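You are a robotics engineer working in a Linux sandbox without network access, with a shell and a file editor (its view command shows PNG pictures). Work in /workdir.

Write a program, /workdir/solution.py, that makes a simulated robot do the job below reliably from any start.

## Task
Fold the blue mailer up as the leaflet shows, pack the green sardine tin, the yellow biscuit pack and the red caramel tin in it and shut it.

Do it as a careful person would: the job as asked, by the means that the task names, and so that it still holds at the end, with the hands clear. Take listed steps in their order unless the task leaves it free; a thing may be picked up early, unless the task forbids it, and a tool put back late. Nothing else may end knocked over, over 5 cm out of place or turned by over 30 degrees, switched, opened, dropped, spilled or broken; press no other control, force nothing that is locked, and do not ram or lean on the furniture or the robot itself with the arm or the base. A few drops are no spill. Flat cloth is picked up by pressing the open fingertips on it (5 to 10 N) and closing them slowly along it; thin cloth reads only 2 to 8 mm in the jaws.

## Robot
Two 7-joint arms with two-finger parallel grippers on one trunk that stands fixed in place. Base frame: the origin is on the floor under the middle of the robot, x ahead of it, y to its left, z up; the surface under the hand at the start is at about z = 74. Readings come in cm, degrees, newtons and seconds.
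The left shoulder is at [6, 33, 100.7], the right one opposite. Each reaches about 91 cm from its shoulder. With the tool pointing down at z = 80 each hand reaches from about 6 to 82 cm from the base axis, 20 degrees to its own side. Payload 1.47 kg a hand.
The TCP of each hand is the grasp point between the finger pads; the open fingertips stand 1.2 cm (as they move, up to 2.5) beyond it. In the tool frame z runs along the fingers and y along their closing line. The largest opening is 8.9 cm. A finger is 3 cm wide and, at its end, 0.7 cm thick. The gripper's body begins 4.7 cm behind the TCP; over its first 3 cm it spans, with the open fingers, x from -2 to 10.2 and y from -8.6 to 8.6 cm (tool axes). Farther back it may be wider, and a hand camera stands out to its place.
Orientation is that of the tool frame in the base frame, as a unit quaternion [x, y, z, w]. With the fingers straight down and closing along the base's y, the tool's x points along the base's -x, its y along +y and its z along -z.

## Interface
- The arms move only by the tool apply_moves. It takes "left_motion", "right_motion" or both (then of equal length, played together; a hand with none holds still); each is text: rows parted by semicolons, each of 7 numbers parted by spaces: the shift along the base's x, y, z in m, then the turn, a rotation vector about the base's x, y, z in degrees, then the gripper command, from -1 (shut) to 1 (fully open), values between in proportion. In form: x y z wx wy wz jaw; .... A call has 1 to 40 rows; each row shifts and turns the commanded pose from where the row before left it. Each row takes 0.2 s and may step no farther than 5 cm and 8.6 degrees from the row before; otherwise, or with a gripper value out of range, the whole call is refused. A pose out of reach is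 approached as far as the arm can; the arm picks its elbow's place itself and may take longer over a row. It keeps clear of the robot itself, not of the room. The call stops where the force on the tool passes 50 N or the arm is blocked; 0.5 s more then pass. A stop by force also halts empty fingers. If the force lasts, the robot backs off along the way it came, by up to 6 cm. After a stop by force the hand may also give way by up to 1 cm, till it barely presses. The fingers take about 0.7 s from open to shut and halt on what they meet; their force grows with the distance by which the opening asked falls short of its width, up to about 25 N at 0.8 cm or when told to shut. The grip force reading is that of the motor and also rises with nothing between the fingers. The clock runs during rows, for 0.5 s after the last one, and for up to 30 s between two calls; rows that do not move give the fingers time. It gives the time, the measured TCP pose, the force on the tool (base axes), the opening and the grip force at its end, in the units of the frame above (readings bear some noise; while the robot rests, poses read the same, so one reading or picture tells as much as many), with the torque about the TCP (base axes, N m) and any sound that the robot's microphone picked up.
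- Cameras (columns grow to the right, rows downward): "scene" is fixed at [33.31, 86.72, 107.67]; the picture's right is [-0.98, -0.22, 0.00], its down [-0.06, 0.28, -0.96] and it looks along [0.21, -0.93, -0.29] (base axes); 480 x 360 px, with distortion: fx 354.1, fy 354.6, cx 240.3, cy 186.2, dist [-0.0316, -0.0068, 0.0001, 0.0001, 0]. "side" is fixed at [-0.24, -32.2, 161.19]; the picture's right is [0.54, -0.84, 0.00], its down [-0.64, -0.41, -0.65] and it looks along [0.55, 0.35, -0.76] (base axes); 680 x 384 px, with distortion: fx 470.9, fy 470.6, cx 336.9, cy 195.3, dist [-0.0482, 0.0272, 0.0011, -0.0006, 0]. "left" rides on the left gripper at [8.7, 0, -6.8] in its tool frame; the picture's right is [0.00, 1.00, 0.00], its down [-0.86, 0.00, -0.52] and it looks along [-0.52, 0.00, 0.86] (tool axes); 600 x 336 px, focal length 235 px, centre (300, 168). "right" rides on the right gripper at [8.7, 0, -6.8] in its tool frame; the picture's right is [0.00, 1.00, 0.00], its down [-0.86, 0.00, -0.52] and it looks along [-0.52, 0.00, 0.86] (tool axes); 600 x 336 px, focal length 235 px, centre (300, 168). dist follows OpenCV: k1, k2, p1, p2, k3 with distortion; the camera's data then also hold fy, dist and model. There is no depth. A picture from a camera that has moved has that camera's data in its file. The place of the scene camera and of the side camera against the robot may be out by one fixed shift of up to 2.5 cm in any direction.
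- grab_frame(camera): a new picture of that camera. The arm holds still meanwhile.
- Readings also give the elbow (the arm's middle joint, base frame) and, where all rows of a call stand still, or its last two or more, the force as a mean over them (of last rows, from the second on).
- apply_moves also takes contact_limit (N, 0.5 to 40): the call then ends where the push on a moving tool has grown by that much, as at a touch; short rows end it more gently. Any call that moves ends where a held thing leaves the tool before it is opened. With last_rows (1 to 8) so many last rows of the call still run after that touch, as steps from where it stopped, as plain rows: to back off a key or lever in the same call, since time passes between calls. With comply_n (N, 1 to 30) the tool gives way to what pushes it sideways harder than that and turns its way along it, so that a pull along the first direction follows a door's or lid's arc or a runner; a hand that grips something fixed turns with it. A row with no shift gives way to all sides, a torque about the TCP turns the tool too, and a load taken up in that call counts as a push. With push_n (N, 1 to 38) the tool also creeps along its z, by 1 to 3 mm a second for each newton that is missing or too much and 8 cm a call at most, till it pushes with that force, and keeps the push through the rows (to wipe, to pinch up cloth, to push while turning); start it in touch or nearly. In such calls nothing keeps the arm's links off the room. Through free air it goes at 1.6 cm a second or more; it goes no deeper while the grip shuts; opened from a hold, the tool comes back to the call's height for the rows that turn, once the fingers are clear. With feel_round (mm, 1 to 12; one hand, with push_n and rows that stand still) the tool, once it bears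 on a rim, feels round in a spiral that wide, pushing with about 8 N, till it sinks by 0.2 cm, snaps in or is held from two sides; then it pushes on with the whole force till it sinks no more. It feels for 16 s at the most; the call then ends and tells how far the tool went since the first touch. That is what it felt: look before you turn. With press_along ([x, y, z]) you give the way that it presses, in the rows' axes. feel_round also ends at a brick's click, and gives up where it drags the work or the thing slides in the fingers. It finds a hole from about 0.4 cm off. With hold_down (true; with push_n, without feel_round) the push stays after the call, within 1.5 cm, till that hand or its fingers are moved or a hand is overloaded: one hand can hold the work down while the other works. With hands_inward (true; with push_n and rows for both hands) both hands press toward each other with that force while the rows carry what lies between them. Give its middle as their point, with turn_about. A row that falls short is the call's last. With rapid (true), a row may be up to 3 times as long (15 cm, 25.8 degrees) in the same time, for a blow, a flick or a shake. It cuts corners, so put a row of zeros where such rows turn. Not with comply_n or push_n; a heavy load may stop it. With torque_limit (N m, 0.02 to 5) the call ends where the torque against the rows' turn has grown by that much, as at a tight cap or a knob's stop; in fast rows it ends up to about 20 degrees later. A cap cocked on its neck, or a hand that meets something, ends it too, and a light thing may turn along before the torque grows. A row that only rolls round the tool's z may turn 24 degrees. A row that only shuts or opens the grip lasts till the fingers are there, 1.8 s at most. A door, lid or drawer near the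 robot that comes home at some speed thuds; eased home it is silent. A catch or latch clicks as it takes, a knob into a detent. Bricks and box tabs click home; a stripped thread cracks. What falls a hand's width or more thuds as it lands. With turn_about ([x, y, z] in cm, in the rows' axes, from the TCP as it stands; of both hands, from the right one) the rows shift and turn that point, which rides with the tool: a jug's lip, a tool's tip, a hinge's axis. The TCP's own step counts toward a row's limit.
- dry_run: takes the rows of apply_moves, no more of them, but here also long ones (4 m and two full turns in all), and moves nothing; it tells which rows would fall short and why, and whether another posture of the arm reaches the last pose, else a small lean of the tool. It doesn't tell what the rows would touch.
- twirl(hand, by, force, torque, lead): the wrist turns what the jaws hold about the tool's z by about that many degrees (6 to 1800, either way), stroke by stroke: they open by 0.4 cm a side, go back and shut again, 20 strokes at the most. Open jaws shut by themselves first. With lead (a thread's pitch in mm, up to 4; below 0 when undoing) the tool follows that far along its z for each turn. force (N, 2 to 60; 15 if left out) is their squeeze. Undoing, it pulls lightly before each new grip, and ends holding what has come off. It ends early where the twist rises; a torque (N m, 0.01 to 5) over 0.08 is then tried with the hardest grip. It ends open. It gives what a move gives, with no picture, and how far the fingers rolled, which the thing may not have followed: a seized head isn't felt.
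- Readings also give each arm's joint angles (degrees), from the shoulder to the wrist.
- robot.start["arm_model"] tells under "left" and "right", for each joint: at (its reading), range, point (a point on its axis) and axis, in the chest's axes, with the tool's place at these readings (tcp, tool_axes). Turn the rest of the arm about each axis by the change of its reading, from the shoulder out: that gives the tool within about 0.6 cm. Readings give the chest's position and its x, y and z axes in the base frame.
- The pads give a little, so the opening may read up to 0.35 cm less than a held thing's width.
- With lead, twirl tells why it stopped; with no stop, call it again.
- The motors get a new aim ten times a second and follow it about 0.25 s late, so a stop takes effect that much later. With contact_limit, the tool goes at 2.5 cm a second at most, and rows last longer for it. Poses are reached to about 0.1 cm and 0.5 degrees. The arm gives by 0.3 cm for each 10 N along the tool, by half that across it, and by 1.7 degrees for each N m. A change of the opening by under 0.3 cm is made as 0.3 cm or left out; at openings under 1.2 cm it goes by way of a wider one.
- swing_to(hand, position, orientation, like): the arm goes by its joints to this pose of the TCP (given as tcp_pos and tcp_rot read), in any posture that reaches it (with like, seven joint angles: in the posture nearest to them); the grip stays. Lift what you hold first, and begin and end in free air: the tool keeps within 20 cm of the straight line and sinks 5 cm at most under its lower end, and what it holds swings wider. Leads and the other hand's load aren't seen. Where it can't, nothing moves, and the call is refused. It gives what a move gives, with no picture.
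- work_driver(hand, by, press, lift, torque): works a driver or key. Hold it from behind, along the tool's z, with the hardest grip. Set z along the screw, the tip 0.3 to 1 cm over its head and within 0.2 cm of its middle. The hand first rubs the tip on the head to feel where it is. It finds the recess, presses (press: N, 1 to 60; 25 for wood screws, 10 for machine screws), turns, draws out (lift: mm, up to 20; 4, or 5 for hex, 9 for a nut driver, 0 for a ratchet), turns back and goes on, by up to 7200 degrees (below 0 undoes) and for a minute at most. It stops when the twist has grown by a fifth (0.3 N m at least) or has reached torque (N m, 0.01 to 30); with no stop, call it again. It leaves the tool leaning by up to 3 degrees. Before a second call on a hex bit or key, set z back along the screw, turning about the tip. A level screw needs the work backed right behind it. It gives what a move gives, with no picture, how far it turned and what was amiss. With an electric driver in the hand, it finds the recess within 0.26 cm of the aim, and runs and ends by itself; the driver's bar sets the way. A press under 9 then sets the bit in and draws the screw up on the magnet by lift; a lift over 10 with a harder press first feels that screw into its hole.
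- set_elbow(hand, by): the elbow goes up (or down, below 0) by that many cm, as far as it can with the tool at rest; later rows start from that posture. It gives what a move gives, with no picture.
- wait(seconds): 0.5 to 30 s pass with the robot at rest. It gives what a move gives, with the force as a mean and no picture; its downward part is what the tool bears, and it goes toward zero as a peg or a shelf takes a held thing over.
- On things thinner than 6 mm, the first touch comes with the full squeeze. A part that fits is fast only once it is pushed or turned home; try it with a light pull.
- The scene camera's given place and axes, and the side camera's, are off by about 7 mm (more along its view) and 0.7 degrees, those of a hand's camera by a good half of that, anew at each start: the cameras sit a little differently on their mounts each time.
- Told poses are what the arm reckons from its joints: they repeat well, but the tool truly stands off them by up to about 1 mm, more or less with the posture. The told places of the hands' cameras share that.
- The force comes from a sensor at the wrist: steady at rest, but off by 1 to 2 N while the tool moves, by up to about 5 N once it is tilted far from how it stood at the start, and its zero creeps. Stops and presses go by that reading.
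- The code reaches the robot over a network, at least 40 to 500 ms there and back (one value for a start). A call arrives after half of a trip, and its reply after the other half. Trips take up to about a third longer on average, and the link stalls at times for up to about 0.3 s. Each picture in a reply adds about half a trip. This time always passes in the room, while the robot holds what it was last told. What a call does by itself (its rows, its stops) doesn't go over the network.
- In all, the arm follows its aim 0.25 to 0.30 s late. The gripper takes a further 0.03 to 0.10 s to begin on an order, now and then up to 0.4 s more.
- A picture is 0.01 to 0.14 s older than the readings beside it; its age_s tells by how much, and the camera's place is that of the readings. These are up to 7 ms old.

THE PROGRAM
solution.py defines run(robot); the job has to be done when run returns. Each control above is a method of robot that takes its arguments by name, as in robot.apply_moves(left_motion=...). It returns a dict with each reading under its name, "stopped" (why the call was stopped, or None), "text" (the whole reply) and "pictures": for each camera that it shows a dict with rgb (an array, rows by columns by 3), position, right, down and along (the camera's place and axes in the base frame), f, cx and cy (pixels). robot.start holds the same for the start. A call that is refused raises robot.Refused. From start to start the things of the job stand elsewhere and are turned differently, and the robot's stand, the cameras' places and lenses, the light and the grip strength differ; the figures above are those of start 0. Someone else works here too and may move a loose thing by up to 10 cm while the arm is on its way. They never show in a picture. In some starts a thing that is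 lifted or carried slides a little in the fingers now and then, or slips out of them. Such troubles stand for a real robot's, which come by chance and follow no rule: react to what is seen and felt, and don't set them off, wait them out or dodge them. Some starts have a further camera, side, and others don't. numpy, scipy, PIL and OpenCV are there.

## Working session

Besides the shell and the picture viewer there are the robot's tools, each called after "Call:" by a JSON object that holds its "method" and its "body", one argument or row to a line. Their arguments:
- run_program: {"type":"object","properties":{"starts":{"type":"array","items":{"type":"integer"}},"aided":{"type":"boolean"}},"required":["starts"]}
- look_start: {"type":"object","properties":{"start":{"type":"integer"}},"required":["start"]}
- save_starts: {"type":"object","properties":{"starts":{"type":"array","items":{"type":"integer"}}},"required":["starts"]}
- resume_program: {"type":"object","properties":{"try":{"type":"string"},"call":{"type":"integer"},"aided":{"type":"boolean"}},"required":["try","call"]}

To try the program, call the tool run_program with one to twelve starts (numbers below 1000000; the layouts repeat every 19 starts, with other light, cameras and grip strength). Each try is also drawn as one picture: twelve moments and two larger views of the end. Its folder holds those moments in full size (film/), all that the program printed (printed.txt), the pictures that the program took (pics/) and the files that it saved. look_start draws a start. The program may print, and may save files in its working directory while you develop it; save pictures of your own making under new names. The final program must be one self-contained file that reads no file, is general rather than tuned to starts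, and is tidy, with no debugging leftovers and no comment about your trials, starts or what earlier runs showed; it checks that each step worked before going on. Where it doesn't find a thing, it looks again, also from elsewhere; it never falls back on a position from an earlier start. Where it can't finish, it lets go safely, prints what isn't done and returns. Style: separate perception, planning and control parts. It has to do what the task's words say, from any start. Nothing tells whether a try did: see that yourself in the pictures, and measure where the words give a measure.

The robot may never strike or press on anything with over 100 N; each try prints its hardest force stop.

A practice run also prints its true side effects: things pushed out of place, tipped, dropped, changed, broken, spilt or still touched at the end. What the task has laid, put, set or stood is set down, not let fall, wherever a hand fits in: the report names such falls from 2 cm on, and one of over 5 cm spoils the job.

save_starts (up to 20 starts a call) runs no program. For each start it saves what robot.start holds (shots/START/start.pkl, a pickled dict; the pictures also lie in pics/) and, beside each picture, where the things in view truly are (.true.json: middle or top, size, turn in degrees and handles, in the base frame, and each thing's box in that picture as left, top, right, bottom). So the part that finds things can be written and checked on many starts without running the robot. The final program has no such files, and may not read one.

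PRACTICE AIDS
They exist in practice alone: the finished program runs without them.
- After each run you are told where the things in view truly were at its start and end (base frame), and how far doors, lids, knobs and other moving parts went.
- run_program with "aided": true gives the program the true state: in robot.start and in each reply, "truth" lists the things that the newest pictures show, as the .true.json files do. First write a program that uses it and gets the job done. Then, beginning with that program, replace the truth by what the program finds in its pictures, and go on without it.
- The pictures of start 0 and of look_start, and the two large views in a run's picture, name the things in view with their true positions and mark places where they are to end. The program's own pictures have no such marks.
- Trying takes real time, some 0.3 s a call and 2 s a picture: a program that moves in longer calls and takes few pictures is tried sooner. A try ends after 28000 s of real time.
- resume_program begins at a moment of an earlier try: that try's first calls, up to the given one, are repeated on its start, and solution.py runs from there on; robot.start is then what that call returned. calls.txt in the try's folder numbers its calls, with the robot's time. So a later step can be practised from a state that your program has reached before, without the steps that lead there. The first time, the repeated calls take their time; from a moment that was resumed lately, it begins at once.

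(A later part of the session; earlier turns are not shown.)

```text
truly, parts that move: blue mailer back wall turns from 90 (shut) to 0 (open) degrees: -0 at the start, -0 to 91 on the way, 91 at the end; blue mailer right back ear turns from 90 (shut) to 0 (open) degrees: 0 at the start, -5.1 to 145.8 on the way, 89.6 at the end; blue mailer right outer wall turns from 90 (shut) to 0 (open) degrees: 0 at the start, 0 to 90.4 on the way, 89.7 at the end; blue mailer lid turns from 90 (shut) to 0 (open) degrees: 0 at the start, -8.6 to 90.2 on the way, 90.1 at the end; blue mailer right lid wing turns from 90 (shut) to 0 (open) degrees: 0 at the start, -16.7 to 163.2 on the way, 91.5 at the end; blue mailer right wall top turns from 90 (shut) to 0 (open) degrees: 0 at the start, -1.2 to 88.6 on the way, 86.2 at the end; blue mailer left back ear turns from 90 (shut) to 0 (open) degrees: 0 at the start, -5.1 to 149.9 on the way, 89.6 at the end; blue mailer front wall turns from 90 (shut) to 0 (open) degrees: 0 at the start, 0 to 135.9 on the way, 89.3 at the end
The mailer is folded, packed and shut.

start 22: the program ran to its end; ended at 967 s after 441 calls; force stops 0; side effects: none; picture: runs/069_start22/film.png
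truly, at the start (base frame, cm): blue mailer middle [45.6, 15.3, 74.1], turned -42.0 degrees; green sardine tin middle [61.6, -33.7, 76.0], turned 64.0 degrees; blue mailer inside top [45.9, 15.5, 74.3], turned -42.0 degrees; yellow biscuit pack middle [53.1, -29.6, 76.0], turned 64.0 degrees; red caramel tin middle [44.7, -25.5, 76.0], turned 64.0 degrees; blue mailer front wall middle [38.7, 7.5, 74.1], turned to 0.0 degrees (shut 90.0, open 0.0); blue mailer back wall middle [52.6, 23.0, 74.1], turned to -0.0 degrees (shut 90.0, open 0.0); blue mailer left outer wall middle [34.7, 25.0, 74.1], turned to -0.0 degrees (shut 90.0, open 0.0); blue mailer right outer wall middle [56.5, 5.5, 74.1], turned to 0.0 degrees (shut 90.0, open 0.0); blue mailer left front ear middle [28.7, 16.6, 74.1], turned to -0.0 degrees (shut 90.0, open 0.0); blue mailer right front ear middle [48.8, -1.4, 74.1], turned to -0.0 degrees (shut 90.0, open 0.0); goods board middle [52.6, -29.3, 74.5], turned 64.0 degrees; blue mailer left back ear middle [42.4, 31.9, 74.1], turned to 0.0 degrees (shut 90.0, open 0.0); blue mailer right back ear middle [62.5, 13.9, 74.1], turned to 0.0 degrees (shut 90.0, open 0.0); blue mailer left wall top middle [31.7, 27.7, 74.1], turned to 0.0 degrees (shut 90.0, open 0.0); blue mailer right wall top middle [59.5, 2.8, 74.1], turned to 0.0 degrees (shut 90.0, open 0.0)
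truly, at the end (base frame, cm): blue mailer middle [47.3, 19.1, 74.1], turned -96.0 degrees; green sardine tin middle [47.1, 13.6, 75.3], turned 175.0 degrees; blue mailer inside top [47.7, 19.0, 74.3], turned -96.0 degrees; yellow biscuit pack middle [47.7, 25.3, 75.3], turned 175.0 degrees; red caramel tin middle [47.4, 19.2, 75.3], turned 58.0 degrees; goods board middle [52.6, -29.3, 74.5], turned 64.0 degrees; blue mailer right wall top middle [46.2, 8.6, 81.7], turned to 78.7 degrees (shut 90.0, open 0.0); blue mailer left wall top middle [48.4, 29.5, 81.7], turned to 79.4 degrees (shut 90.0, open 0.0); blue mailer left front ear middle [44.8, 29.9, 77.8], turned to 89.6 degrees (shut 90.0, open 0.0); blue mailer right outer wall middle [46.2, 8.3, 77.9], turned to 89.7 degrees (shut 90.0, open 0.0); blue mailer right front ear middle [42.6, 9.0, 77.8], turned to 89.6 degrees (shut 90.0, open 0.0); blue mailer left outer wall middle [48.4, 29.9, 77.9], turned to 89.7 degrees (shut 90.0, open 0.0); blue mailer right inner wall middle [46.3, 9.0, 78.1], turned to 100.6 degrees (shut 90.0, open 0.0); blue mailer right lid wing middle [46.4, 9.5, 78.6], turned to 91.6 degrees (shut 90.0, open 0.0); blue mailer left inner wall middle [48.4, 29.1, 78.1], turned to 99.9 degrees (shut 90.0, open 0.0); blue mailer left lid wing middle [48.4, 28.7, 78.6], turned to 91.1 degrees (shut 90.0, open 0.0)
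truly, parts that move: blue mailer front wall turns from 90 (shut) to 0 (open) degrees: 0 at the start, 0 to 137 on the way, 89.3 at the end; blue mailer back wall turns from 90 (shut) to 0 (open) degrees: -0 at the start, -0 to 91 on the way, 91 at the end; blue mailer left outer wall turns from 90 (shut) to 0 (open) degrees: -0 at the start, -0 to 90.4 on the way, 89.7 at the end; blue mailer right outer wall turns from 90 (shut) to 0 (open) degrees: 0 at the start, 0 to 90.4 on the way, 89.7 at the end; blue mailer left front ear turns from 90 (shut) to 0 (open) degrees: -0 at the start, -4.5 to 151.7 on the way, 89.6 at the end; blue mailer right front ear turns from 90 (shut) to 0 (open) degrees: -0 at the start, -4.5 to 150.6 on the way, 89.6 at the end; blue mailer left back ear turns from 90 (shut) to 0 (open) degrees: 0 at the start, -5.4 to 149.1 on the way, 89.6 at the end; blue mailer right back ear turns from 90 (shut) to 0 (open) degrees: 0 at the start, -5.4 to 147.3 on the way, 89.6 at the end
The mailer is folded, packed and shut.

start 24: the program ran to its end; ended at 1070 s after 520 calls; force stops 0; side effects: none; picture: runs/069_start24/film.png
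truly, at the start (base frame, cm): blue mailer middle [38.6, 23.3, 74.1], turned -72.0 degrees; green sardine tin middle [51.7, -31.4, 76.0], turned 31.0 degrees; blue mailer inside top [39.0, 23.4, 74.3], turned -72.0 degrees; yellow biscuit pack middle [46.8, -23.2, 76.0], turned 31.0 degrees; red caramel tin middle [42.1, -15.3, 76.0], turned 31.0 degrees; blue mailer right outer wall middle [43.1, 9.4, 74.1], turned to 0.0 degrees (shut 90.0, open 0.0); blue mailer right wall top middle [44.4, 5.5, 74.1], turned to 0.0 degrees (shut 90.0, open 0.0); blue mailer right back ear middle [52.6, 13.6, 74.1], turned to 0.0 degrees (shut 90.0, open 0.0); blue mailer right inner wall middle [45.6, 1.7, 74.1], turned to 0.0 degrees (shut 90.0, open 0.0); goods board middle [46.6, -22.8, 74.5], turned 31.0 degrees; blue mailer right front ear middle [33.0, 7.3, 74.1], turned to -0.0 degrees (shut 90.0, open 0.0); blue mailer back wall middle [48.5, 26.5, 74.1], turned to -0.0 degrees (shut 90.0, open 0.0); blue mailer front wall middle [28.8, 20.1, 74.1], turned to 0.0 degrees (shut 90.0, open 0.0); blue mailer right lid wing middle [62.2, 17.8, 74.1], turned to 0.0 degrees (shut 90.0, open 0.0); blue mailer lid middle [58.3, 29.7, 74.1], turned to -0.0 degrees (shut 90.0, open 0.0); blue mailer left outer wall middle [34.1, 37.2, 74.1], turned to 0.0 degrees (shut 90.0, open 0.0)
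truly, at the end (base frame, cm): blue mailer middle [41.1, 28.2, 74.1], turned -83.0 degrees; green sardine tin middle [39.5, 12.9, 75.0], turned -171.0 degrees; blue mailer inside top [41.5, 28.2, 74.3], turned -83.0 degrees; yellow biscuit pack middle [46.8, -23.2, 76.0], turned 31.0 degrees; red caramel tin middle [42.1, -15.3, 76.0], turned 31.0 degrees; blue mailer left lid wing middle [46.5, 41.4, 88.2], turned to -1.1 degrees (shut 90.0, open 0.0); goods board middle [46.6, -22.8, 74.5], turned 31.0 degrees; blue mailer left wall top middle [39.8, 38.6, 81.7], turned to 88.6 degrees (shut 90.0, open 0.0); blue mailer left outer wall middle [39.8, 38.9, 77.9], turned to 89.6 degrees (shut 90.0, open 0.0); blue mailer left back ear middle [43.5, 39.0, 77.8], turned to 89.6 degrees (shut 90.0, open 0.0); blue mailer left inner wall middle [39.9, 38.2, 78.0], turned to 90.9 degrees (shut 90.0, open 0.0); blue mailer left front ear middle [36.2, 38.2, 77.8], turned to 89.6 degrees (shut 90.0, open 0.0); blue mailer tuck flap middle [48.2, 29.0, 98.0], turned to -0.1 degrees (shut 90.0, open 0.0); blue mailer right lid wing middle [49.4, 16.5, 88.2], turned to -0.1 degrees (shut 90.0, open 0.0); blue mailer lid middle [47.9, 29.0, 88.1], turned to -0.9 degrees (shut 90.0, open 0.0); blue mailer right wall top middle [42.3, 17.7, 81.7], turned to 85.1 degrees (shut 90.0, open 0.0)
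truly, parts that move: blue mailer right outer wall turns from 90 (shut) to 0 (open) degrees: 0 at the start, 0 to 90.4 on the way, 89.7 at the end; blue mailer right wall top turns from 90 (shut) to 0 (open) degrees: 0 at the start, -1.2 to 86.4 on the way, 85.1 at the end; blue mailer right back ear turns from 90 (shut) to 0 (open) degrees: 0 at the start, -5 to 143.6 on the way, 89.6 at the end; blue mailer right inner wall turns from 90 (shut) to 0 (open) degrees: 0 at the start, 0 to 135.2 on the way, 94.3 at the end; blue mailer right front ear turns from 90 (shut) to 0 (open) degrees: -0 at the start, -2.9 to 149.5 on the way, 89.6 at the end; blue mailer back wall turns from 90 (shut) to 0 (open) degrees: -0 at the start, -0 to 89.4 on the way, 89.4 at the end; blue mailer front wall turns from 90 (shut) to 0 (open) degrees: 0 at the start, 0 to 136 on the way, 90.3 at the end; blue mailer right lid wing turns from 90 (shut) to 0 (open) degrees: 0 at the start, -0.1 to 0 on the way, -0.1 at the end
Setback: could not pack the green sardine tin.
Setback: there is no place where the arms reach the mailer.
Setback: there is no place where the arms reach the mailer.
Setback: there is no place where the arms reach the mailer.
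Not done: pack sardine tin, pack biscuit pack, pack caramel tin, fold lid flaps, shut lid

start 25: the program ran to its end; ended at 744 s after 316 calls; force stops 0; side effects: none; picture: runs/069_start25/film.png
truly, at the start (base frame, cm): blue mailer middle [45.3, 34.0, 74.1], turned -109.0 degrees; green sardine tin middle [45.3, -3.2, 76.0], turned -144.0 degrees; blue mailer inside top [45.7, 33.9, 74.3], turned -109.0 degrees; yellow biscuit pack middle [50.8, -10.9, 76.0], turned -144.0 degrees; red caramel tin middle [56.3, -18.5, 76.0], turned -144.0 degrees; goods board middle [51.1, -11.3, 74.5], turned -144.0 degrees; blue mailer left outer wall middle [50.2, 47.8, 74.1], turned to 0.0 degrees (shut 90.0, open 0.0); blue mailer left wall top middle [51.5, 51.7, 74.1], turned to 0.0 degrees (shut 90.0, open 0.0); blue mailer left front ear middle [40.1, 50.2, 74.1], turned to -0.0 degrees (shut 90.0, open 0.0); blue mailer front wall middle [35.5, 37.5, 74.1], turned to 0.0 degrees (shut 90.0, open 0.0); blue mailer right inner wall middle [37.7, 12.6, 74.1], turned to 0.0 degrees (shut 90.0, open 0.0); blue mailer left back ear middle [59.5, 43.4, 74.1], turned to 0.0 degrees (shut 90.0, open 0.0); blue mailer back wall middle [55.1, 30.6, 74.1], turned to -0.0 degrees (shut 90.0, open 0.0); blue mailer left inner wall middle [52.9, 55.5, 74.1], turned to 0.0 degrees (shut 90.0, open 0.0); blue mailer right wall top middle [39.1, 16.4, 74.1], turned to 0.0 degrees (shut 90.0, open 0.0); blue mailer right back ear middle [50.5, 17.9, 74.1], turned to 0.0 degrees (shut 90.0, open 0.0)
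truly, at the end (base frame, cm): blue mailer middle [44.8, 22.2, 74.1], turned -77.0 degrees; green sardine tin middle [43.6, 1.1, 76.0], turned -147.0 degrees; blue mailer inside top [45.2, 22.2, 74.3], turned -77.0 degrees; yellow biscuit pack middle [50.8, -10.9, 76.0], turned -144.0 degrees; red caramel tin middle [56.3, -18.5, 76.0], turned -144.0 degrees; goods board middle [51.1, -11.3, 74.5], turned -144.0 degrees; blue mailer left lid wing middle [48.8, 35.9, 88.2], turned to -0.6 degrees (shut 90.0, open 0.0); blue mailer left wall top middle [42.5, 32.4, 81.7], turned to 79.5 degrees (shut 90.0, open 0.0); blue mailer left outer wall middle [42.4, 32.7, 77.9], turned to 89.7 degrees (shut 90.0, open 0.0); blue mailer right lid wing middle [54.4, 11.5, 88.2], turned to -0.1 degrees (shut 90.0, open 0.0); blue mailer left back ear middle [46.0, 33.2, 77.8], turned to 89.6 degrees (shut 90.0, open 0.0); blue mailer left inner wall middle [42.5, 32.0, 78.1], turned to 99.9 degrees (shut 90.0, open 0.0); blue mailer right wall top middle [47.2, 11.9, 81.7], turned to 86.3 degrees (shut 90.0, open 0.0); blue mailer left front ear middle [39.0, 31.6, 77.7], turned to 89.6 degrees (shut 90.0, open 0.0); blue mailer right front ear middle [43.7, 11.1, 77.7], turned to 89.6 degrees (shut 90.0, open 0.0); blue mailer right outer wall middle [47.3, 11.6, 77.9], turned to 89.6 degrees (shut 90.0, open 0.0)
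truly, parts that move: blue mailer left outer wall turns from 90 (shut) to 0 (open) degrees: 0 at the start, 0 to 90.4 on the way, 89.7 at the end; blue mailer left wall top turns from 90 (shut) to 0 (open) degrees: 0 at the start, -1.2 to 80.4 on the way, 79.5 at the end; blue mailer left front ear turns from 90 (shut) to 0 (open) degrees: -0 at the start, -5.5 to 152.5 on the way, 89.6 at the end; blue mailer front wall turns from 90 (shut) to 0 (open) degrees: 0 at the start, 0 to 137.6 on the way, 90.8 at the end; blue mailer right inner wall turns from 90 (shut) to 0 (open) degrees: 0 at the start, 0 to 137.1 on the way, 93.1 at the end; blue mailer left back ear turns from 90 (shut) to 0 (open) degrees: 0 at the start, -5.1 to 148.8 on the way, 89.6 at the end; blue mailer back wall turns from 90 (shut) to 0 (open) degrees: -0 at the start, -0 to 89.3 on the way, 89.2 at the end; blue mailer left inner wall turns from 90 (shut) to 0 (open) degrees: 0 at the start, 0 to 137.8 on the way, 99.9 at the end
Setback: there is no place where the arms reach the mailer.
Setback: there is no place where the arms reach the mailer.
Setback: there is no place where the arms reach the mailer.
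Setback: there is no place where the arms reach the mailer.
Not done: pack sardine tin, pack biscuit pack, pack caramel tin, fold lid flaps, shut lid

start 26: the program ran to its end; ended at 931 s after 448 calls; force stops 0; side effects: none; picture: runs/069_start26/film.png
truly, at the start (base frame, cm): blue mailer middle [53.8, 21.2, 74.1], turned -96.0 degrees; green sardine tin middle [47.0, -22.1, 76.0], turned -68.0 degrees; blue mailer inside top [54.2, 21.2, 74.3], turned -96.0 degrees; yellow biscuit pack middle [55.8, -18.5, 76.0], turned -68.0 degrees; red caramel tin middle [64.4, -15.0, 76.0], turned -68.0 degrees; blue mailer front wall middle [43.5, 22.4, 74.1], turned to 0.0 degrees (shut 90.0, open 0.0); blue mailer right front ear middle [42.2, 8.9, 74.1], turned to -0.0 degrees (shut 90.0, open 0.0); blue mailer left front ear middle [45.1, 35.8, 74.1], turned to -0.0 degrees (shut 90.0, open 0.0); blue mailer right outer wall middle [52.3, 6.7, 74.1], turned to 0.0 degrees (shut 90.0, open 0.0); blue mailer left outer wall middle [55.4, 35.8, 74.1], turned to 0.0 degrees (shut 90.0, open 0.0); goods board middle [56.2, -18.3, 74.5], turned -68.0 degrees; blue mailer right wall top middle [51.8, 2.7, 74.1], turned to 0.0 degrees (shut 90.0, open 0.0); blue mailer left wall top middle [55.8, 39.8, 74.1], turned to 0.0 degrees (shut 90.0, open 0.0); blue mailer back wall middle [64.2, 20.1, 74.1], turned to -0.0 degrees (shut 90.0, open 0.0); blue mailer right inner wall middle [51.4, -1.3, 74.1], turned to 0.0 degrees (shut 90.0, open 0.0); blue mailer right back ear middle [62.6, 6.7, 74.1], turned to 0.0 degrees (shut 90.0, open 0.0)
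truly, at the end (base frame, cm): blue mailer middle [47.4, 19.3, 74.1], turned -96.0 degrees; green sardine tin middle [47.2, 13.8, 75.3], turned -9.0 degrees; blue mailer inside top [47.8, 19.2, 74.3], turned -96.0 degrees; yellow biscuit pack middle [47.9, 25.3, 75.3], turned -6.0 degrees; red caramel tin middle [48.1, 19.3, 75.3], turned -73.0 degrees; goods board middle [56.2, -18.3, 74.5], turned -68.0 degrees; blue mailer right wall top middle [46.3, 8.8, 81.7], turned to 86.8 degrees (shut 90.0, open 0.0); blue mailer left wall top middle [48.6, 29.7, 81.7], turned to 78.8 degrees (shut 90.0, open 0.0); blue mailer left front ear middle [44.9, 30.1, 77.8], turned to 89.6 degrees (shut 90.0, open 0.0); blue mailer right outer wall middle [46.3, 8.5, 77.9], turned to 89.6 degrees (shut 90.0, open 0.0); blue mailer right front ear middle [42.7, 9.2, 77.8], turned to 89.6 degrees (shut 90.0, open 0.0); blue mailer left outer wall middle [48.6, 30.1, 77.9], turned to 89.7 degrees (shut 90.0, open 0.0); blue mailer right inner wall middle [46.4, 9.2, 78.0], turned to 92.6 degrees (shut 90.0, open 0.0); blue mailer right lid wing middle [46.5, 9.7, 78.7], turned to 90.6 degrees (shut 90.0, open 0.0); blue mailer left inner wall middle [48.5, 29.4, 78.1], turned to 100.5 degrees (shut 90.0, open 0.0); blue mailer left lid wing middle [48.5, 28.8, 78.7], turned to 91.8 degrees (shut 90.0, open 0.0)
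truly, parts that move: blue mailer front wall turns from 90 (shut) to 0 (open) degrees: 0 at the start, 0 to 136.6 on the way, 89.3 at the end; blue mailer right front ear turns from 90 (shut) to 0 (open) degrees: -0 at the start, -3.8 to 148.4 on the way, 89.6 at the end; blue mailer left front ear turns from 90 (shut) to 0 (open) degrees: -0 at the start, -3.8 to 153.4 on the way, 89.6 at the end; blue mailer right outer wall turns from 90 (shut) to 0 (open) degrees: 0 at the start, 0 to 90.4 on the way, 89.6 at the end; blue mailer left outer wall turns from 90 (shut) to 0 (open) degrees: 0 at the start, 0 to 90.4 on the way, 89.7 at the end; blue mailer right wall top turns from 90 (shut) to 0 (open) degrees: 0 at the start, -1.2 to 89.6 on the way, 86.8 at the end; blue mailer left wall top turns from 90 (shut) to 0 (open) degrees: 0 at the start, -1.1 to 80.2 on the way, 78.8 at the end; blue mailer back wall turns from 90 (shut) to 0 (open) degrees: -0 at the start, -0 to 91 on the way, 91 at the end
The mailer is folded, packed and shut.

start 27: the program ran to its end; ended at 952 s after 451 calls; force stops 0; side effects: none; picture: runs/069_start27/film.png
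truly, at the start (base frame, cm): blue mailer middle [48.8, 22.8, 74.1], turned -125.0 degrees; green sardine tin middle [59.4, -20.6, 76.0], turned 138.0 degrees; blue mailer inside top [49.1, 22.5, 74.3], turned -125.0 degrees; yellow biscuit pack middle [53.0, -27.6, 76.0], turned 138.0 degrees; red caramel tin middle [46.7, -34.5, 76.0], turned 138.0 degrees; goods board middle [52.7, -28.0, 74.5], turned 138.0 degrees; blue mailer right outer wall middle [40.4, 10.8, 74.1], turned to -0.0 degrees (shut 90.0, open 0.0); blue mailer right wall top middle [38.0, 7.5, 74.1], turned to 0.0 degrees (shut 90.0, open 0.0); blue mailer right back ear middle [49.4, 5.8, 74.1], turned to 0.0 degrees (shut 90.0, open 0.0); blue mailer right front ear middle [32.6, 17.6, 74.1], turned to -0.0 degrees (shut 90.0, open 0.0); blue mailer right inner wall middle [35.7, 4.2, 74.1], turned to 0.0 degrees (shut 90.0, open 0.0); blue mailer back wall middle [57.3, 16.8, 74.1], turned to -0.0 degrees (shut 90.0, open 0.0); blue mailer front wall middle [40.3, 28.7, 74.1], turned to 0.0 degrees (shut 90.0, open 0.0); blue mailer right lid wing middle [58.5, 0.6, 74.1], turned to 0.0 degrees (shut 90.0, open 0.0); blue mailer lid middle [65.7, 10.9, 74.1], turned to 0.0 degrees (shut 90.0, open 0.0); blue mailer left outer wall middle [57.2, 34.7, 74.1], turned to 0.0 degrees (shut 90.0, open 0.0)
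truly, at the end (base frame, cm): blue mailer middle [47.2, 19.3, 74.1], turned -96.0 degrees; green sardine tin middle [47.0, 13.9, 75.3], turned 170.0 degrees; blue mailer inside top [47.6, 19.3, 74.3], turned -96.0 degrees; yellow biscuit pack middle [47.8, 25.0, 75.3], turned 173.0 degrees; red caramel tin middle [47.7, 19.5, 75.3], turned 172.0 degrees; goods board middle [52.7, -28.0, 74.5], turned 138.0 degrees; blue mailer right wall top middle [46.1, 8.9, 81.7], turned to 85.9 degrees (shut 90.0, open 0.0); blue mailer left wall top middle [48.3, 29.8, 81.7], turned to 79.3 degrees (shut 90.0, open 0.0); blue mailer left front ear middle [44.6, 30.2, 77.8], turned to 89.6 degrees (shut 90.0, open 0.0); blue mailer right outer wall middle [46.0, 8.5, 77.9], turned to 89.7 degrees (shut 90.0, open 0.0); blue mailer right front ear middle [42.4, 9.2, 77.8], turned to 89.6 degrees (shut 90.0, open 0.0); blue mailer right inner wall middle [46.1, 9.2, 78.0], turned to 93.5 degrees (shut 90.0, open 0.0); blue mailer right lid wing middle [46.2, 9.8, 78.7], turned to 91.9 degrees (shut 90.0, open 0.0); blue mailer left outer wall middle [48.3, 30.1, 77.9], turned to 89.7 degrees (shut 90.0, open 0.0); blue mailer right back ear middle [49.6, 8.5, 77.7], turned to 89.6 degrees (shut 90.0, open 0.0); blue mailer left inner wall middle [48.2, 29.4, 78.1], turned to 100.1 degrees (shut 90.0, open 0.0)
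truly, parts that move: blue mailer right outer wall turns from 90 (shut) to 0 (open) degrees: -0 at the start, -0 to 90.4 on the way, 89.7 at the end; blue mailer right wall top turns from 90 (shut) to 0 (open) degrees: 0 at the start, -1.1 to 87.7 on the way, 85.9 at the end; blue mailer right back ear turns from 90 (shut) to 0 (open) degrees: 0 at the start, -5.3 to 147.1 on the way, 89.6 at the end; blue mailer right front ear turns from 90 (shut) to 0 (open) degrees: -0 at the start, -5.1 to 151.3 on the way, 89.6 at the end; blue mailer right inner wall turns from 90 (shut) to 0 (open) degrees: 0 at the start, 0 to 138 on the way, 93.5 at the end; blue mailer back wall turns from 90 (shut) to 0 (open) degrees: -0 at the start, -0 to 91 on the way, 91 at the end; blue mailer front wall turns from 90 (shut) to 0 (open) degrees: 0 at the start, 0 to 137.4 on the way, 89.3 at the end; blue mailer right lid wing turns from 90 (shut) to 0 (open) degrees: 0 at the start, -17.4 to 163.7 on the way, 91.9 at the end
The mailer is folded, packed and shut.

start 16: the program ran to its end; ended at 1167 s after 679 calls; force stops 0; side effects: none; picture: runs/069_start16/film.png
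truly, at the start (base frame, cm): blue mailer middle [40.2, 12.4, 74.1], turned -122.0 degrees; green sardine tin middle [62.7, -32.9, 76.0], turned 114.0 degrees; blue mailer inside top [40.5, 12.2, 74.3], turned -122.0 degrees; yellow biscuit pack middle [54.1, -36.8, 76.0], turned 114.0 degrees; red caramel tin middle [45.6, -40.7, 76.0], turned 114.0 degrees; goods board middle [53.6, -37.0, 74.5], turned 114.0 degrees; blue mailer back wall middle [49.0, 6.9, 74.1], turned to -0.0 degrees (shut 90.0, open 0.0); blue mailer left back ear middle [56.0, 18.5, 74.1], turned to 0.0 degrees (shut 90.0, open 0.0); blue mailer lid middle [57.7, 1.5, 74.1], turned to 0.0 degrees (shut 90.0, open 0.0); blue mailer left outer wall middle [47.8, 24.8, 74.1], turned to 0.0 degrees (shut 90.0, open 0.0); blue mailer left lid wing middle [64.4, 12.2, 74.1], turned to 0.0 degrees (shut 90.0, open 0.0); blue mailer right back ear middle [41.8, -4.5, 74.1], turned to 0.0 degrees (shut 90.0, open 0.0); blue mailer left wall top middle [50.0, 28.3, 74.1], turned to 0.0 degrees (shut 90.0, open 0.0); blue mailer front wall middle [31.3, 17.8, 74.1], turned to 0.0 degrees (shut 90.0, open 0.0); blue mailer right outer wall middle [32.5, 0.0, 74.1], turned to 0.0 degrees (shut 90.0, open 0.0); blue mailer right lid wing middle [51.2, -9.2, 74.1], turned to 0.0 degrees (shut 90.0, open 0.0)
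truly, at the end (base frame, cm): blue mailer middle [46.9, 19.2, 74.1], turned -95.0 degrees; green sardine tin middle [60.1, -34.4, 76.0], turned 115.0 degrees; blue mailer inside top [47.3, 19.2, 74.3], turned -95.0 degrees; yellow biscuit pack middle [54.1, -36.8, 76.0], turned 114.0 degrees; red caramel tin middle [45.6, -40.7, 76.0], turned 114.0 degrees; goods board middle [53.6, -37.0, 74.5], turned 114.0 degrees; blue mailer right lid wing middle [52.7, 6.1, 88.2], turned to -0.1 degrees (shut 90.0, open 0.0); blue mailer left lid wing middle [54.9, 31.1, 88.2], turned to -1.3 degrees (shut 90.0, open 0.0); blue mailer left wall top middle [47.8, 29.7, 81.7], turned to 79.9 degrees (shut 90.0, open 0.0); blue mailer right wall top middle [46.0, 8.7, 81.7], turned to 87.0 degrees (shut 90.0, open 0.0); blue mailer left front ear middle [44.2, 30.0, 77.7], turned to 89.6 degrees (shut 90.0, open 0.0); blue mailer left outer wall middle [47.8, 30.0, 77.9], turned to 89.7 degrees (shut 90.0, open 0.0); blue mailer right outer wall middle [45.9, 8.4, 77.9], turned to 89.6 degrees (shut 90.0, open 0.0); blue mailer right front ear middle [42.4, 9.1, 77.7], turned to 89.6 degrees (shut 90.0, open 0.0); blue mailer left inner wall middle [47.8, 29.3, 78.1], turned to 99.5 degrees (shut 90.0, open 0.0); blue mailer right inner wall middle [46.0, 9.1, 78.0], turned to 92.4 degrees (shut 90.0, open 0.0)
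truly, parts that move: blue mailer back wall turns from 90 (shut) to 0 (open) degrees: -0 at the start, -0 to 89.2 on the way, 89.2 at the end; blue mailer left back ear turns from 90 (shut) to 0 (open) degrees: 0 at the start, -5.1 to 149.7 on the way, 89.6 at the end; blue mailer lid turns from 90 (shut) to 0 (open) degrees: 0 at the start, -10.1 to 14 on the way, -0.7 at the end; blue mailer left outer wall turns from 90 (shut) to 0 (open) degrees: 0 at the start, 0 to 90.4 on the way, 89.7 at the end; blue mailer left lid wing turns from 90 (shut) to 0 (open) degrees: 0 at the start, -1.7 to 8.5 on the way, -1.3 at the end; blue mailer right back ear turns from 90 (shut) to 0 (open) degrees: 0 at the start, -5.1 to 143.9 on the way, 89.6 at the end; blue mailer left wall top turns from 90 (shut) to 0 (open) degrees: 0 at the start, -1.2 to 80.8 on the way, 79.9 at the end; blue mailer front wall turns from 90 (shut) to 0 (open) degrees: 0 at the start, 0 to 135.3 on the way, 90.7 at the end
Setback: could not pack the green sardine tin.
Setback: could not pack the green sardine tin.
Setback: could not pack the green sardine tin.
Setback: could not pack the green sardine tin.
Not done: pack sardine tin, pack biscuit pack, pack caramel tin, fold lid flaps, shut lid

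start 29: the program ran to its end; ended at 961 s after 440 calls; force stops 0; side effects: none; picture: runs/069_start29/film.png
truly, at the start (base frame, cm): blue mailer middle [42.2, 24.0, 74.1], turned -114.0 degrees; green sardine tin middle [36.0, -12.2, 76.0], turned 176.0 degrees; blue mailer inside top [42.5, 23.8, 74.3], turned -114.0 degrees; yellow biscuit pack middle [35.3, -21.6, 76.0], turned 176.0 degrees; red caramel tin middle [34.6, -30.9, 76.0], turned 176.0 degrees; goods board middle [35.3, -22.1, 74.5], turned 176.0 degrees; blue mailer back wall middle [51.6, 19.7, 74.1], turned to -0.0 degrees (shut 90.0, open 0.0); blue mailer right outer wall middle [36.1, 10.7, 74.1], turned to 0.0 degrees (shut 90.0, open 0.0); blue mailer right back ear middle [46.0, 7.4, 74.1], turned to 0.0 degrees (shut 90.0, open 0.0); blue mailer right inner wall middle [32.8, 3.3, 74.1], turned to 0.0 degrees (shut 90.0, open 0.0); blue mailer right wall top middle [34.5, 6.9, 74.1], turned to 0.0 degrees (shut 90.0, open 0.0); blue mailer right lid wing middle [55.9, 4.0, 74.1], turned to 0.0 degrees (shut 90.0, open 0.0); blue mailer front wall middle [32.7, 28.2, 74.1], turned to 0.0 degrees (shut 90.0, open 0.0); blue mailer right front ear middle [27.2, 15.9, 74.1], turned to -0.0 degrees (shut 90.0, open 0.0); blue mailer lid middle [61.0, 15.5, 74.1], turned to 0.0 degrees (shut 90.0, open 0.0); blue mailer left back ear middle [57.1, 32.1, 74.1], turned to 0.0 degrees (shut 90.0, open 0.0)
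truly, at the end (base frame, cm): blue mailer middle [47.0, 19.1, 74.1], turned -96.0 degrees; green sardine tin middle [46.8, 13.9, 75.3], turned 168.0 degrees; blue mailer inside top [47.4, 19.0, 74.3], turned -96.0 degrees; yellow biscuit pack middle [47.5, 25.2, 75.3], turned 174.0 degrees; red caramel tin middle [47.1, 19.5, 75.3], turned -170.0 degrees; goods board middle [35.3, -22.1, 74.5], turned 176.0 degrees; blue mailer right wall top middle [45.9, 8.6, 81.7], turned to 84.8 degrees (shut 90.0, open 0.0); blue mailer left wall top middle [48.1, 29.5, 81.7], turned to 78.9 degrees (shut 90.0, open 0.0); blue mailer left front ear middle [44.5, 29.9, 77.8], turned to 89.6 degrees (shut 90.0, open 0.0); blue mailer right outer wall middle [45.9, 8.3, 77.9], turned to 89.7 degrees (shut 90.0, open 0.0); blue mailer right front ear middle [42.2, 9.0, 77.8], turned to 89.6 degrees (shut 90.0, open 0.0); blue mailer left outer wall middle [48.2, 29.9, 77.9], turned to 89.7 degrees (shut 90.0, open 0.0); blue mailer right inner wall middle [45.9, 9.0, 78.0], turned to 94.7 degrees (shut 90.0, open 0.0); blue mailer right lid wing middle [46.0, 9.5, 78.7], turned to 91.8 degrees (shut 90.0, open 0.0); blue mailer left inner wall middle [48.1, 29.2, 78.1], turned to 100.4 degrees (shut 90.0, open 0.0); blue mailer left lid wing middle [48.1, 28.6, 78.7], turned to 92.5 degrees (shut 90.0, open 0.0)
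truly, parts that move: blue mailer back wall turns from 90 (shut) to 0 (open) degrees: -0 at the start, -0 to 91 on the way, 91 at the end; blue mailer right outer wall turns from 90 (shut) to 0 (open) degrees: 0 at the start, 0 to 90.4 on the way, 89.7 at the end; blue mailer right back ear turns from 90 (shut) to 0 (open) degrees: 0 at the start, -5.1 to 145.7 on the way, 89.6 at the end; blue mailer right inner wall turns from 90 (shut) to 0 (open) degrees: 0 at the start, 0 to 136.9 on the way, 94.7 at the end; blue mailer right wall top turns from 90 (shut) to 0 (open) degrees: 0 at the start, -1.2 to 86.5 on the way, 84.8 at the end; blue mailer right lid wing turns from 90 (shut) to 0 (open) degrees: 0 at the start, -18.4 to 163.4 on the way, 91.8 at the end; blue mailer front wall turns from 90 (shut) to 0 (open) degrees: 0 at the start, 0 to 136.1 on the way, 89.3 at the end; blue mailer right front ear turns from 90 (shut) to 0 (open) degrees: -0 at the start, -3 to 150.2 on the way, 89.6 at the end
The mailer is folded, packed and shut.

start 37: the program ran to its end; ended at 1003 s after 450 calls; force stops 0; side effects: none; picture: runs/069_start37/film.png
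truly, at the start (base frame, cm): blue mailer middle [42.6, 19.9, 74.1], turned -117.0 degrees; green sardine tin middle [41.5, -8.1, 76.0], turned -135.0 degrees; blue mailer inside top [42.9, 19.8, 74.3], turned -117.0 degrees; yellow biscuit pack middle [48.2, -14.8, 76.0], turned -135.0 degrees; red caramel tin middle [54.7, -21.5, 76.0], turned -135.0 degrees; blue mailer left outer wall middle [49.1, 33.0, 74.1], turned to 0.0 degrees (shut 90.0, open 0.0); blue mailer back wall middle [51.9, 15.3, 74.1], turned to -0.0 degrees (shut 90.0, open 0.0); blue mailer left back ear middle [57.8, 27.4, 74.1], turned to 0.0 degrees (shut 90.0, open 0.0); blue mailer left wall top middle [51.0, 36.6, 74.1], turned to 0.0 degrees (shut 90.0, open 0.0); blue mailer front wall middle [33.3, 24.6, 74.1], turned to 0.0 degrees (shut 90.0, open 0.0); blue mailer left front ear middle [39.5, 36.6, 74.1], turned to -0.0 degrees (shut 90.0, open 0.0); goods board middle [48.5, -15.2, 74.5], turned -135.0 degrees; blue mailer left inner wall middle [52.8, 40.2, 74.1], turned to 0.0 degrees (shut 90.0, open 0.0); blue mailer right outer wall middle [36.0, 6.9, 74.1], turned to 0.0 degrees (shut 90.0, open 0.0); blue mailer lid middle [61.0, 10.7, 74.1], turned to 0.0 degrees (shut 90.0, open 0.0); blue mailer left lid wing middle [66.7, 21.8, 74.1], turned to 0.0 degrees (shut 90.0, open 0.0)
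truly, at the end (base frame, cm): blue mailer middle [47.2, 19.0, 74.1], turned -96.0 degrees; green sardine tin middle [47.2, 13.6, 75.3], turned -2.0 degrees; blue mailer inside top [47.6, 18.9, 74.3], turned -96.0 degrees; yellow biscuit pack middle [47.9, 25.0, 75.3], turned -6.0 degrees; red caramel tin middle [47.4, 19.1, 75.3], turned -140.0 degrees; goods board middle [48.5, -15.2, 74.5], turned -135.0 degrees; blue mailer right wall top middle [46.1, 8.5, 81.7], turned to 78.0 degrees (shut 90.0, open 0.0); blue mailer left wall top middle [48.2, 29.4, 81.7], turned to 79.0 degrees (shut 90.0, open 0.0); blue mailer left front ear middle [44.5, 29.8, 77.8], turned to 89.6 degrees (shut 90.0, open 0.0); blue mailer right outer wall middle [46.1, 8.2, 77.9], turned to 89.7 degrees (shut 90.0, open 0.0); blue mailer right front ear middle [42.5, 8.9, 77.8], turned to 89.6 degrees (shut 90.0, open 0.0); blue mailer left outer wall middle [48.2, 29.8, 77.9], turned to 89.7 degrees (shut 90.0, open 0.0); blue mailer right inner wall middle [46.2, 8.9, 78.1], turned to 101.3 degrees (shut 90.0, open 0.0); blue mailer right lid wing middle [46.2, 9.4, 78.7], turned to 92.1 degrees (shut 90.0, open 0.0); blue mailer left inner wall middle [48.2, 29.1, 78.1], turned to 100.3 degrees (shut 90.0, open 0.0); blue mailer left lid wing middle [48.1, 28.6, 78.7], turned to 91.4 degrees (shut 90.0, open 0.0)
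truly, parts that move: blue mailer left outer wall turns from 90 (shut) to 0 (open) degrees: 0 at the start, 0 to 90.4 on the way, 89.7 at the end; blue mailer back wall turns from 90 (shut) to 0 (open) degrees: -0 at the start, -0 to 91 on the way, 91 at the end; blue mailer left back ear turns from 90 (shut) to 0 (open) degrees: 0 at the start, -5.3 to 149.6 on the way, 89.6 at the end; blue mailer left wall top turns from 90 (shut) to 0 (open) degrees: 0 at the start, 0 to 80.3 on the way, 79 at the end; blue mailer front wall turns from 90 (shut) to 0 (open) degrees: 0 at the start, 0 to 136.4 on the way, 89.3 at the end; blue mailer left front ear turns from 90 (shut) to 0 (open) degrees: -0 at the start, -3.6 to 151.3 on the way, 89.6 at the end; blue mailer left inner wall turns from 90 (shut) to 0 (open) degrees: 0 at the start, 0 to 136.1 on the way, 100.3 at the end; blue mailer right outer wall turns from 90 (shut) to 0 (open) degrees: 0 at the start, 0 to 90.4 on the way, 89.7 at the end
The mailer is folded, packed and shut.

start 23: the program ran to its end; ended at 949 s after 438 calls; force stops 0; side effects: none; picture: runs/069_start23/film.png
truly, at the start (base frame, cm): blue mailer middle [45.2, 1.8, 74.1], turned -125.0 degrees; green sardine tin middle [35.4, -43.0, 76.0], turned -53.0 degrees; blue mailer inside top [45.5, 1.6, 74.3], turned -125.0 degrees; yellow biscuit pack middle [43.0, -37.2, 76.0], turned -53.0 degrees; red caramel tin middle [50.4, -31.6, 76.0], turned -53.0 degrees; goods board middle [43.4, -36.9, 74.5], turned -53.0 degrees; blue mailer back wall middle [53.7, -4.2, 74.1], turned to -0.0 degrees (shut 90.0, open 0.0); blue mailer right outer wall middle [36.8, -10.1, 74.1], turned to 0.0 degrees (shut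 90.0, open 0.0); blue mailer right back ear middle [45.8, -15.1, 74.1], turned to 0.0 degrees (shut 90.0, open 0.0); blue mailer front wall middle [36.7, 7.8, 74.1], turned to 0.0 degrees (shut 90.0, open 0.0); blue mailer right wall top middle [34.4, -13.4, 74.1], turned to 0.0 degrees (shut 90.0, open 0.0); blue mailer right front ear middle [29.0, -3.3, 74.1], turned to -0.0 degrees (shut 90.0, open 0.0); blue mailer left outer wall middle [53.6, 13.8, 74.1], turned to 0.0 degrees (shut 90.0, open 0.0); blue mailer left back ear middle [61.4, 7.0, 74.1], turned to 0.0 degrees (shut 90.0, open 0.0); blue mailer lid middle [62.1, -10.1, 74.1], turned to 0.0 degrees (shut 90.0, open 0.0); blue mailer right lid wing middle [54.9, -20.3, 74.1], turned to 0.0 degrees (shut 90.0, open 0.0)
truly, at the end (base frame, cm): blue mailer middle [47.3, 19.2, 74.1], turned -96.0 degrees; green sardine tin middle [47.2, 13.7, 75.3], turned -5.0 degrees; blue mailer inside top [47.7, 19.2, 74.3], turned -96.0 degrees; yellow biscuit pack middle [47.8, 25.3, 75.3], turned -6.0 degrees; red caramel tin middle [47.4, 19.3, 75.3], turned -37.0 degrees; goods board middle [43.4, -36.9, 74.5], turned -53.0 degrees; blue mailer right wall top middle [46.3, 8.7, 81.7], turned to 78.4 degrees (shut 90.0, open 0.0); blue mailer left wall top middle [48.4, 29.7, 81.7], turned to 79.0 degrees (shut 90.0, open 0.0); blue mailer left front ear middle [44.7, 30.0, 77.8], turned to 89.6 degrees (shut 90.0, open 0.0); blue mailer right outer wall middle [46.2, 8.4, 77.9], turned to 89.7 degrees (shut 90.0, open 0.0); blue mailer right front ear middle [42.6, 9.1, 77.8], turned to 89.6 degrees (shut 90.0, open 0.0); blue mailer left outer wall middle [48.4, 30.0, 77.9], turned to 89.7 degrees (shut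 90.0, open 0.0); blue mailer right inner wall middle [46.3, 9.1, 78.1], turned to 100.9 degrees (shut 90.0, open 0.0); blue mailer right lid wing middle [46.4, 9.6, 78.7], turned to 91.7 degrees (shut 90.0, open 0.0); blue mailer left inner wall middle [48.4, 29.3, 78.1], turned to 100.3 degrees (shut 90.0, open 0.0); blue mailer left lid wing middle [48.3, 28.8, 78.7], turned to 91.6 degrees (shut 90.0, open 0.0)
truly, parts that move: blue mailer back wall turns from 90 (shut) to 0 (open) degrees: -0 at the start, -0 to 91 on the way, 91 at the end; blue mailer right outer wall turns from 90 (shut) to 0 (open) degrees: 0 at the start, 0 to 90.4 on the way, 89.7 at the end; blue mailer right back ear turns from 90 (shut) to 0 (open) degrees: 0 at the start, -5.1 to 146.9 on the way, 89.6 at the end; blue mailer front wall turns from 90 (shut) to 0 (open) degrees: 0 at the start, 0 to 137.1 on the way, 89.3 at the end; blue mailer right wall top turns from 90 (shut) to 0 (open) degrees: 0 at the start, -0.9 to 80.1 on the way, 78.4 at the end; blue mailer right front ear turns from 90 (shut) to 0 (open) degrees: -0 at the start, -4.6 to 147.9 on the way, 89.6 at the end; blue mailer left outer wall turns from 90 (shut) to 0 (open) degrees: 0 at the start, 0 to 90.4 on the way, 89.7 at the end; blue mailer left back ear turns from 90 (shut) to 0 (open) degrees: 0 at the start, -5.1 to 150.5 on the way, 89.6 at the end
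The mailer is folded, packed and shut.
```

```bash
cd /workdir; ./V 069_start20 19 75 130; echo; grep -n "==== pack_sar" runs/069_start{24,25,16}/log.txt
```

```text
 good#19 sar err(-.51,1.14,-1.00) -0
 good#19 bis err(.21,.08,.00) 0
 good#19 car err(.13,.14,.00) 0
==== fold_front_wall at #19 t=46 real=69
#20 look l:(22.0,-8.0,26.0) f(0,0,0) q[-41,-37,1,142,0,75,120]
 fit#21 0.88 n246 err(-.03,.03) 0.1 (0.0s)
 station (34.1,29.2,-94.8) -> (41.0,31.0,-61.0) 7.9s
#22 make_w r:(41.5,7.4,26.0) f(0,0,0) q[30,-19,2,129,1,70,121]
#23 bring_ l:(14.6,-.0,13.5) f(1,0,0) q[-19,-25,-1,155,-1,50,-114]
#24 bring_ l:(14.6,-.0,1.5) f(0,0,-1)
#25 bring_ l:(14.6,.0,.3) f(0,0,1) | !! r6 TOUCH
#26 bring_ l:(14.7,-.8,.1) f(1,4,14)
#27 bring_ l:(14.6,.0,4.8) f(0,0,-1) | !! r3 LEFT
#28 bring_ l:(14.5,.4,13.1) f(0,0,0)
#29 look l:(22.0,-8.0,26.0) f(0,0,0) q[-40,-54,1,151,1,83,155]
 fit#30 0.88 n219 err(-.03,.01) -0.0 (0.2s)
 station (34.1,29.2,-94.2) -> (41.0,31.0,-61.0) 6.4s
#31 make_w r:(41.7,7.0,26.0) f(0,0,0) q[30,-19,2,129,1,70,121]
#32 bring_ l:(14.6,.0,13.5) f(0,0,0) q[-19,-25,-1,155,-1,50,-114]
#33 bring_ l:(14.5,-.0,1.5) f(0,0,0)
#34 bring_ l:(14.6,.0,.3) f(0,0,1) | !! r6 TOUCH
#35 bring_ l:(14.8,-.7,.1) f(2,3,13)
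#36 bring_ l:(14.6,-.0,4.7) f(1,0,0) | !! r3 LEFT
#37 bring_ l:(14.5,.3,13.0) f(0,0,0)
#38 look l:(22.0,-8.0,26.0) f(0,0,0) q[-39,-54,1,151,1,83,155]
 fit#39 0.89 n225 err(-.06,-.02) 0.1 (0.1s)
 station (34.1,29.2,-93.8) -> (41.0,31.0,-61.0) 6.4s
#40 make_w r:(41.7,6.7,26.0) f(0,0,0) q[30,-19,2,129,1,70,121]
#41 bring_ l:(14.6,-.1,13.5) f(0,0,0) q[-19,-25,-2,155,-1,50,-113]
#42 bring_ l:(14.6,-.0,1.5) f(0,0,0)
#43 bring_ l:(14.6,.0,.3) f(0,-1,1) | !! r7 TOUCH
#44 bring_ l:(14.7,-.5,.1) f(2,3,13) | box(34.2,29.1,74.1) y-93 t0 
#45 bring_ l:(14.6,-.0,4.8) f(0,0,0) | !! r3 LEFT
#46 bring_ l:(14.5,.4,13.0) f(0,0,-1)
#47 look l:(22.0,-8.0,26.0) f(0,0,0) q[-39,-54,1,151,1,83,155]
 fit#48 0.87 n224 err(-.06,-.00) 0.0 (0.1s)
 station (34.1,29.2,-93.3) -> (41.0,31.0,-61.0) 6.7s
#49 make_w r:(41.7,6.2,26.0) f(0,0,0) q[30,-19,2,129,1,70,121]
#50 bring_ l:(14.6,-.0,13.5) f(0,0,0) q[-19,-26,-2,155,-1,50,-112]
#51 bring_ l:(14.6,-.0,1.5) f(0,0,0)
#52 bring_ l:(14.6,-.0,.3) f(0,-1,1) | !! r6 TOUCH
#53 bring_ l:(14.8,-.5,.1) f(2,1,11)
#54 bring_ l:(14.6,.0,4.8) f(0,0,0) | !! r3 LEFT
#55 bring_ l:(14.5,.4,13.0) f(0,0,0)
#56 look l:(22.0,-8.0,26.0) f(0,0,0) q[-40,-54,1,151,1,83,155]
 fit#57 0.89 n224 err(-.05,-.03) 0.1 (0.2s)
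 station (34.1,29.1,-92.8) -> (41.0,31.0,-61.0) 6.6s
#58 make_w r:(41.7,5.9,26.0) f(0,0,0) q[30,-19,2,129,1,70,121]
#59 bring_ l:(14.6,-.0,13.6) f(-1,0,0) q[-18,-26,-2,156,-1,50,-112]
#60 bring_ l:(14.6,-.0,1.5) f(0,0,0)
#61 bring_ l:(14.6,-.0,.3) f(0,-1,0) | !! r6 TOUCH
#62 bring_ l:(14.8,-.4,.1) f(1,2,12)
#63 bring_ l:(14.6,-.0,4.9) f(0,0,0) | !! r3 LEFT
#64 bring_ l:(14.5,.3,13.0) f(0,0,0)
#65 look l:(22.0,-8.0,26.0) f(0,0,0) q[-40,-54,1,151,1,83,155]
 fit#66 0.90 n229 err(-.04,-.01) -0.1 (0.3s)
 station (34.2,29.0,-92.3) -> (41.0,31.0,-61.0) 8.5s
#67 make_w r:(41.8,5.6,26.0) f(0,0,0) q[30,-19,2,129,1,70,121]
#68 bring_ l:(14.6,-.0,13.5) f(0,-1,0) q[-18,-26,-2,156,-1,50,-111]
#69 bring_ l:(14.6,-.0,1.5) f(0,0,-1)
#70 bring_ l:(14.6,.0,.4) f(0,-1,1) | !! r6 TOUCH
#71 bring_ l:(14.9,-.4,.1) f(1,2,12)
#72 bring_ l:(14.6,-.0,4.9) f(0,-1,0) | !! r3 LEFT
#73 bring_ l:(14.5,.3,13.0) f(0,0,0)
TROUBLE could not slide the blank into place

runs/069_start24/log.txt:265:==== pack_sardine_tin at #258 t=629 real=1319
runs/069_start24/log.txt:414:==== pack_sardine_tin_again at #406 t=874 real=1602
runs/069_start24/log.txt:505:==== pack_sardine_tin_again at #498 t=1020 real=1754
runs/069_start24/log.txt:518:==== pack_sardine_tin_again at #512 t=1050 real=1788
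runs/069_start25/log.txt:267:==== pack_sardine_tin at #260 t=634 real=1338
runs/069_start25/log.txt:286:==== pack_sardine_tin_again at #280 t=669 real=1377
runs/069_start25/log.txt:299:==== pack_sardine_tin_again at #294 t=697 real=1409
runs/069_start25/log.txt:312:==== pack_sardine_tin_again at #308 t=725 real=1440
runs/069_start16/log.txt:291:==== pack_sardine_tin at #283 t=670 real=1356
runs/069_start16/log.txt:385:==== pack_sardine_tin_again at #379 t=791 real=1484
runs/069_start16/log.txt:485:==== pack_sardine_tin_again at #481 t=918 real=1626
runs/069_start16/log.txt:585:==== pack_sardine_tin_again at #583 t=1044 real=1758
```

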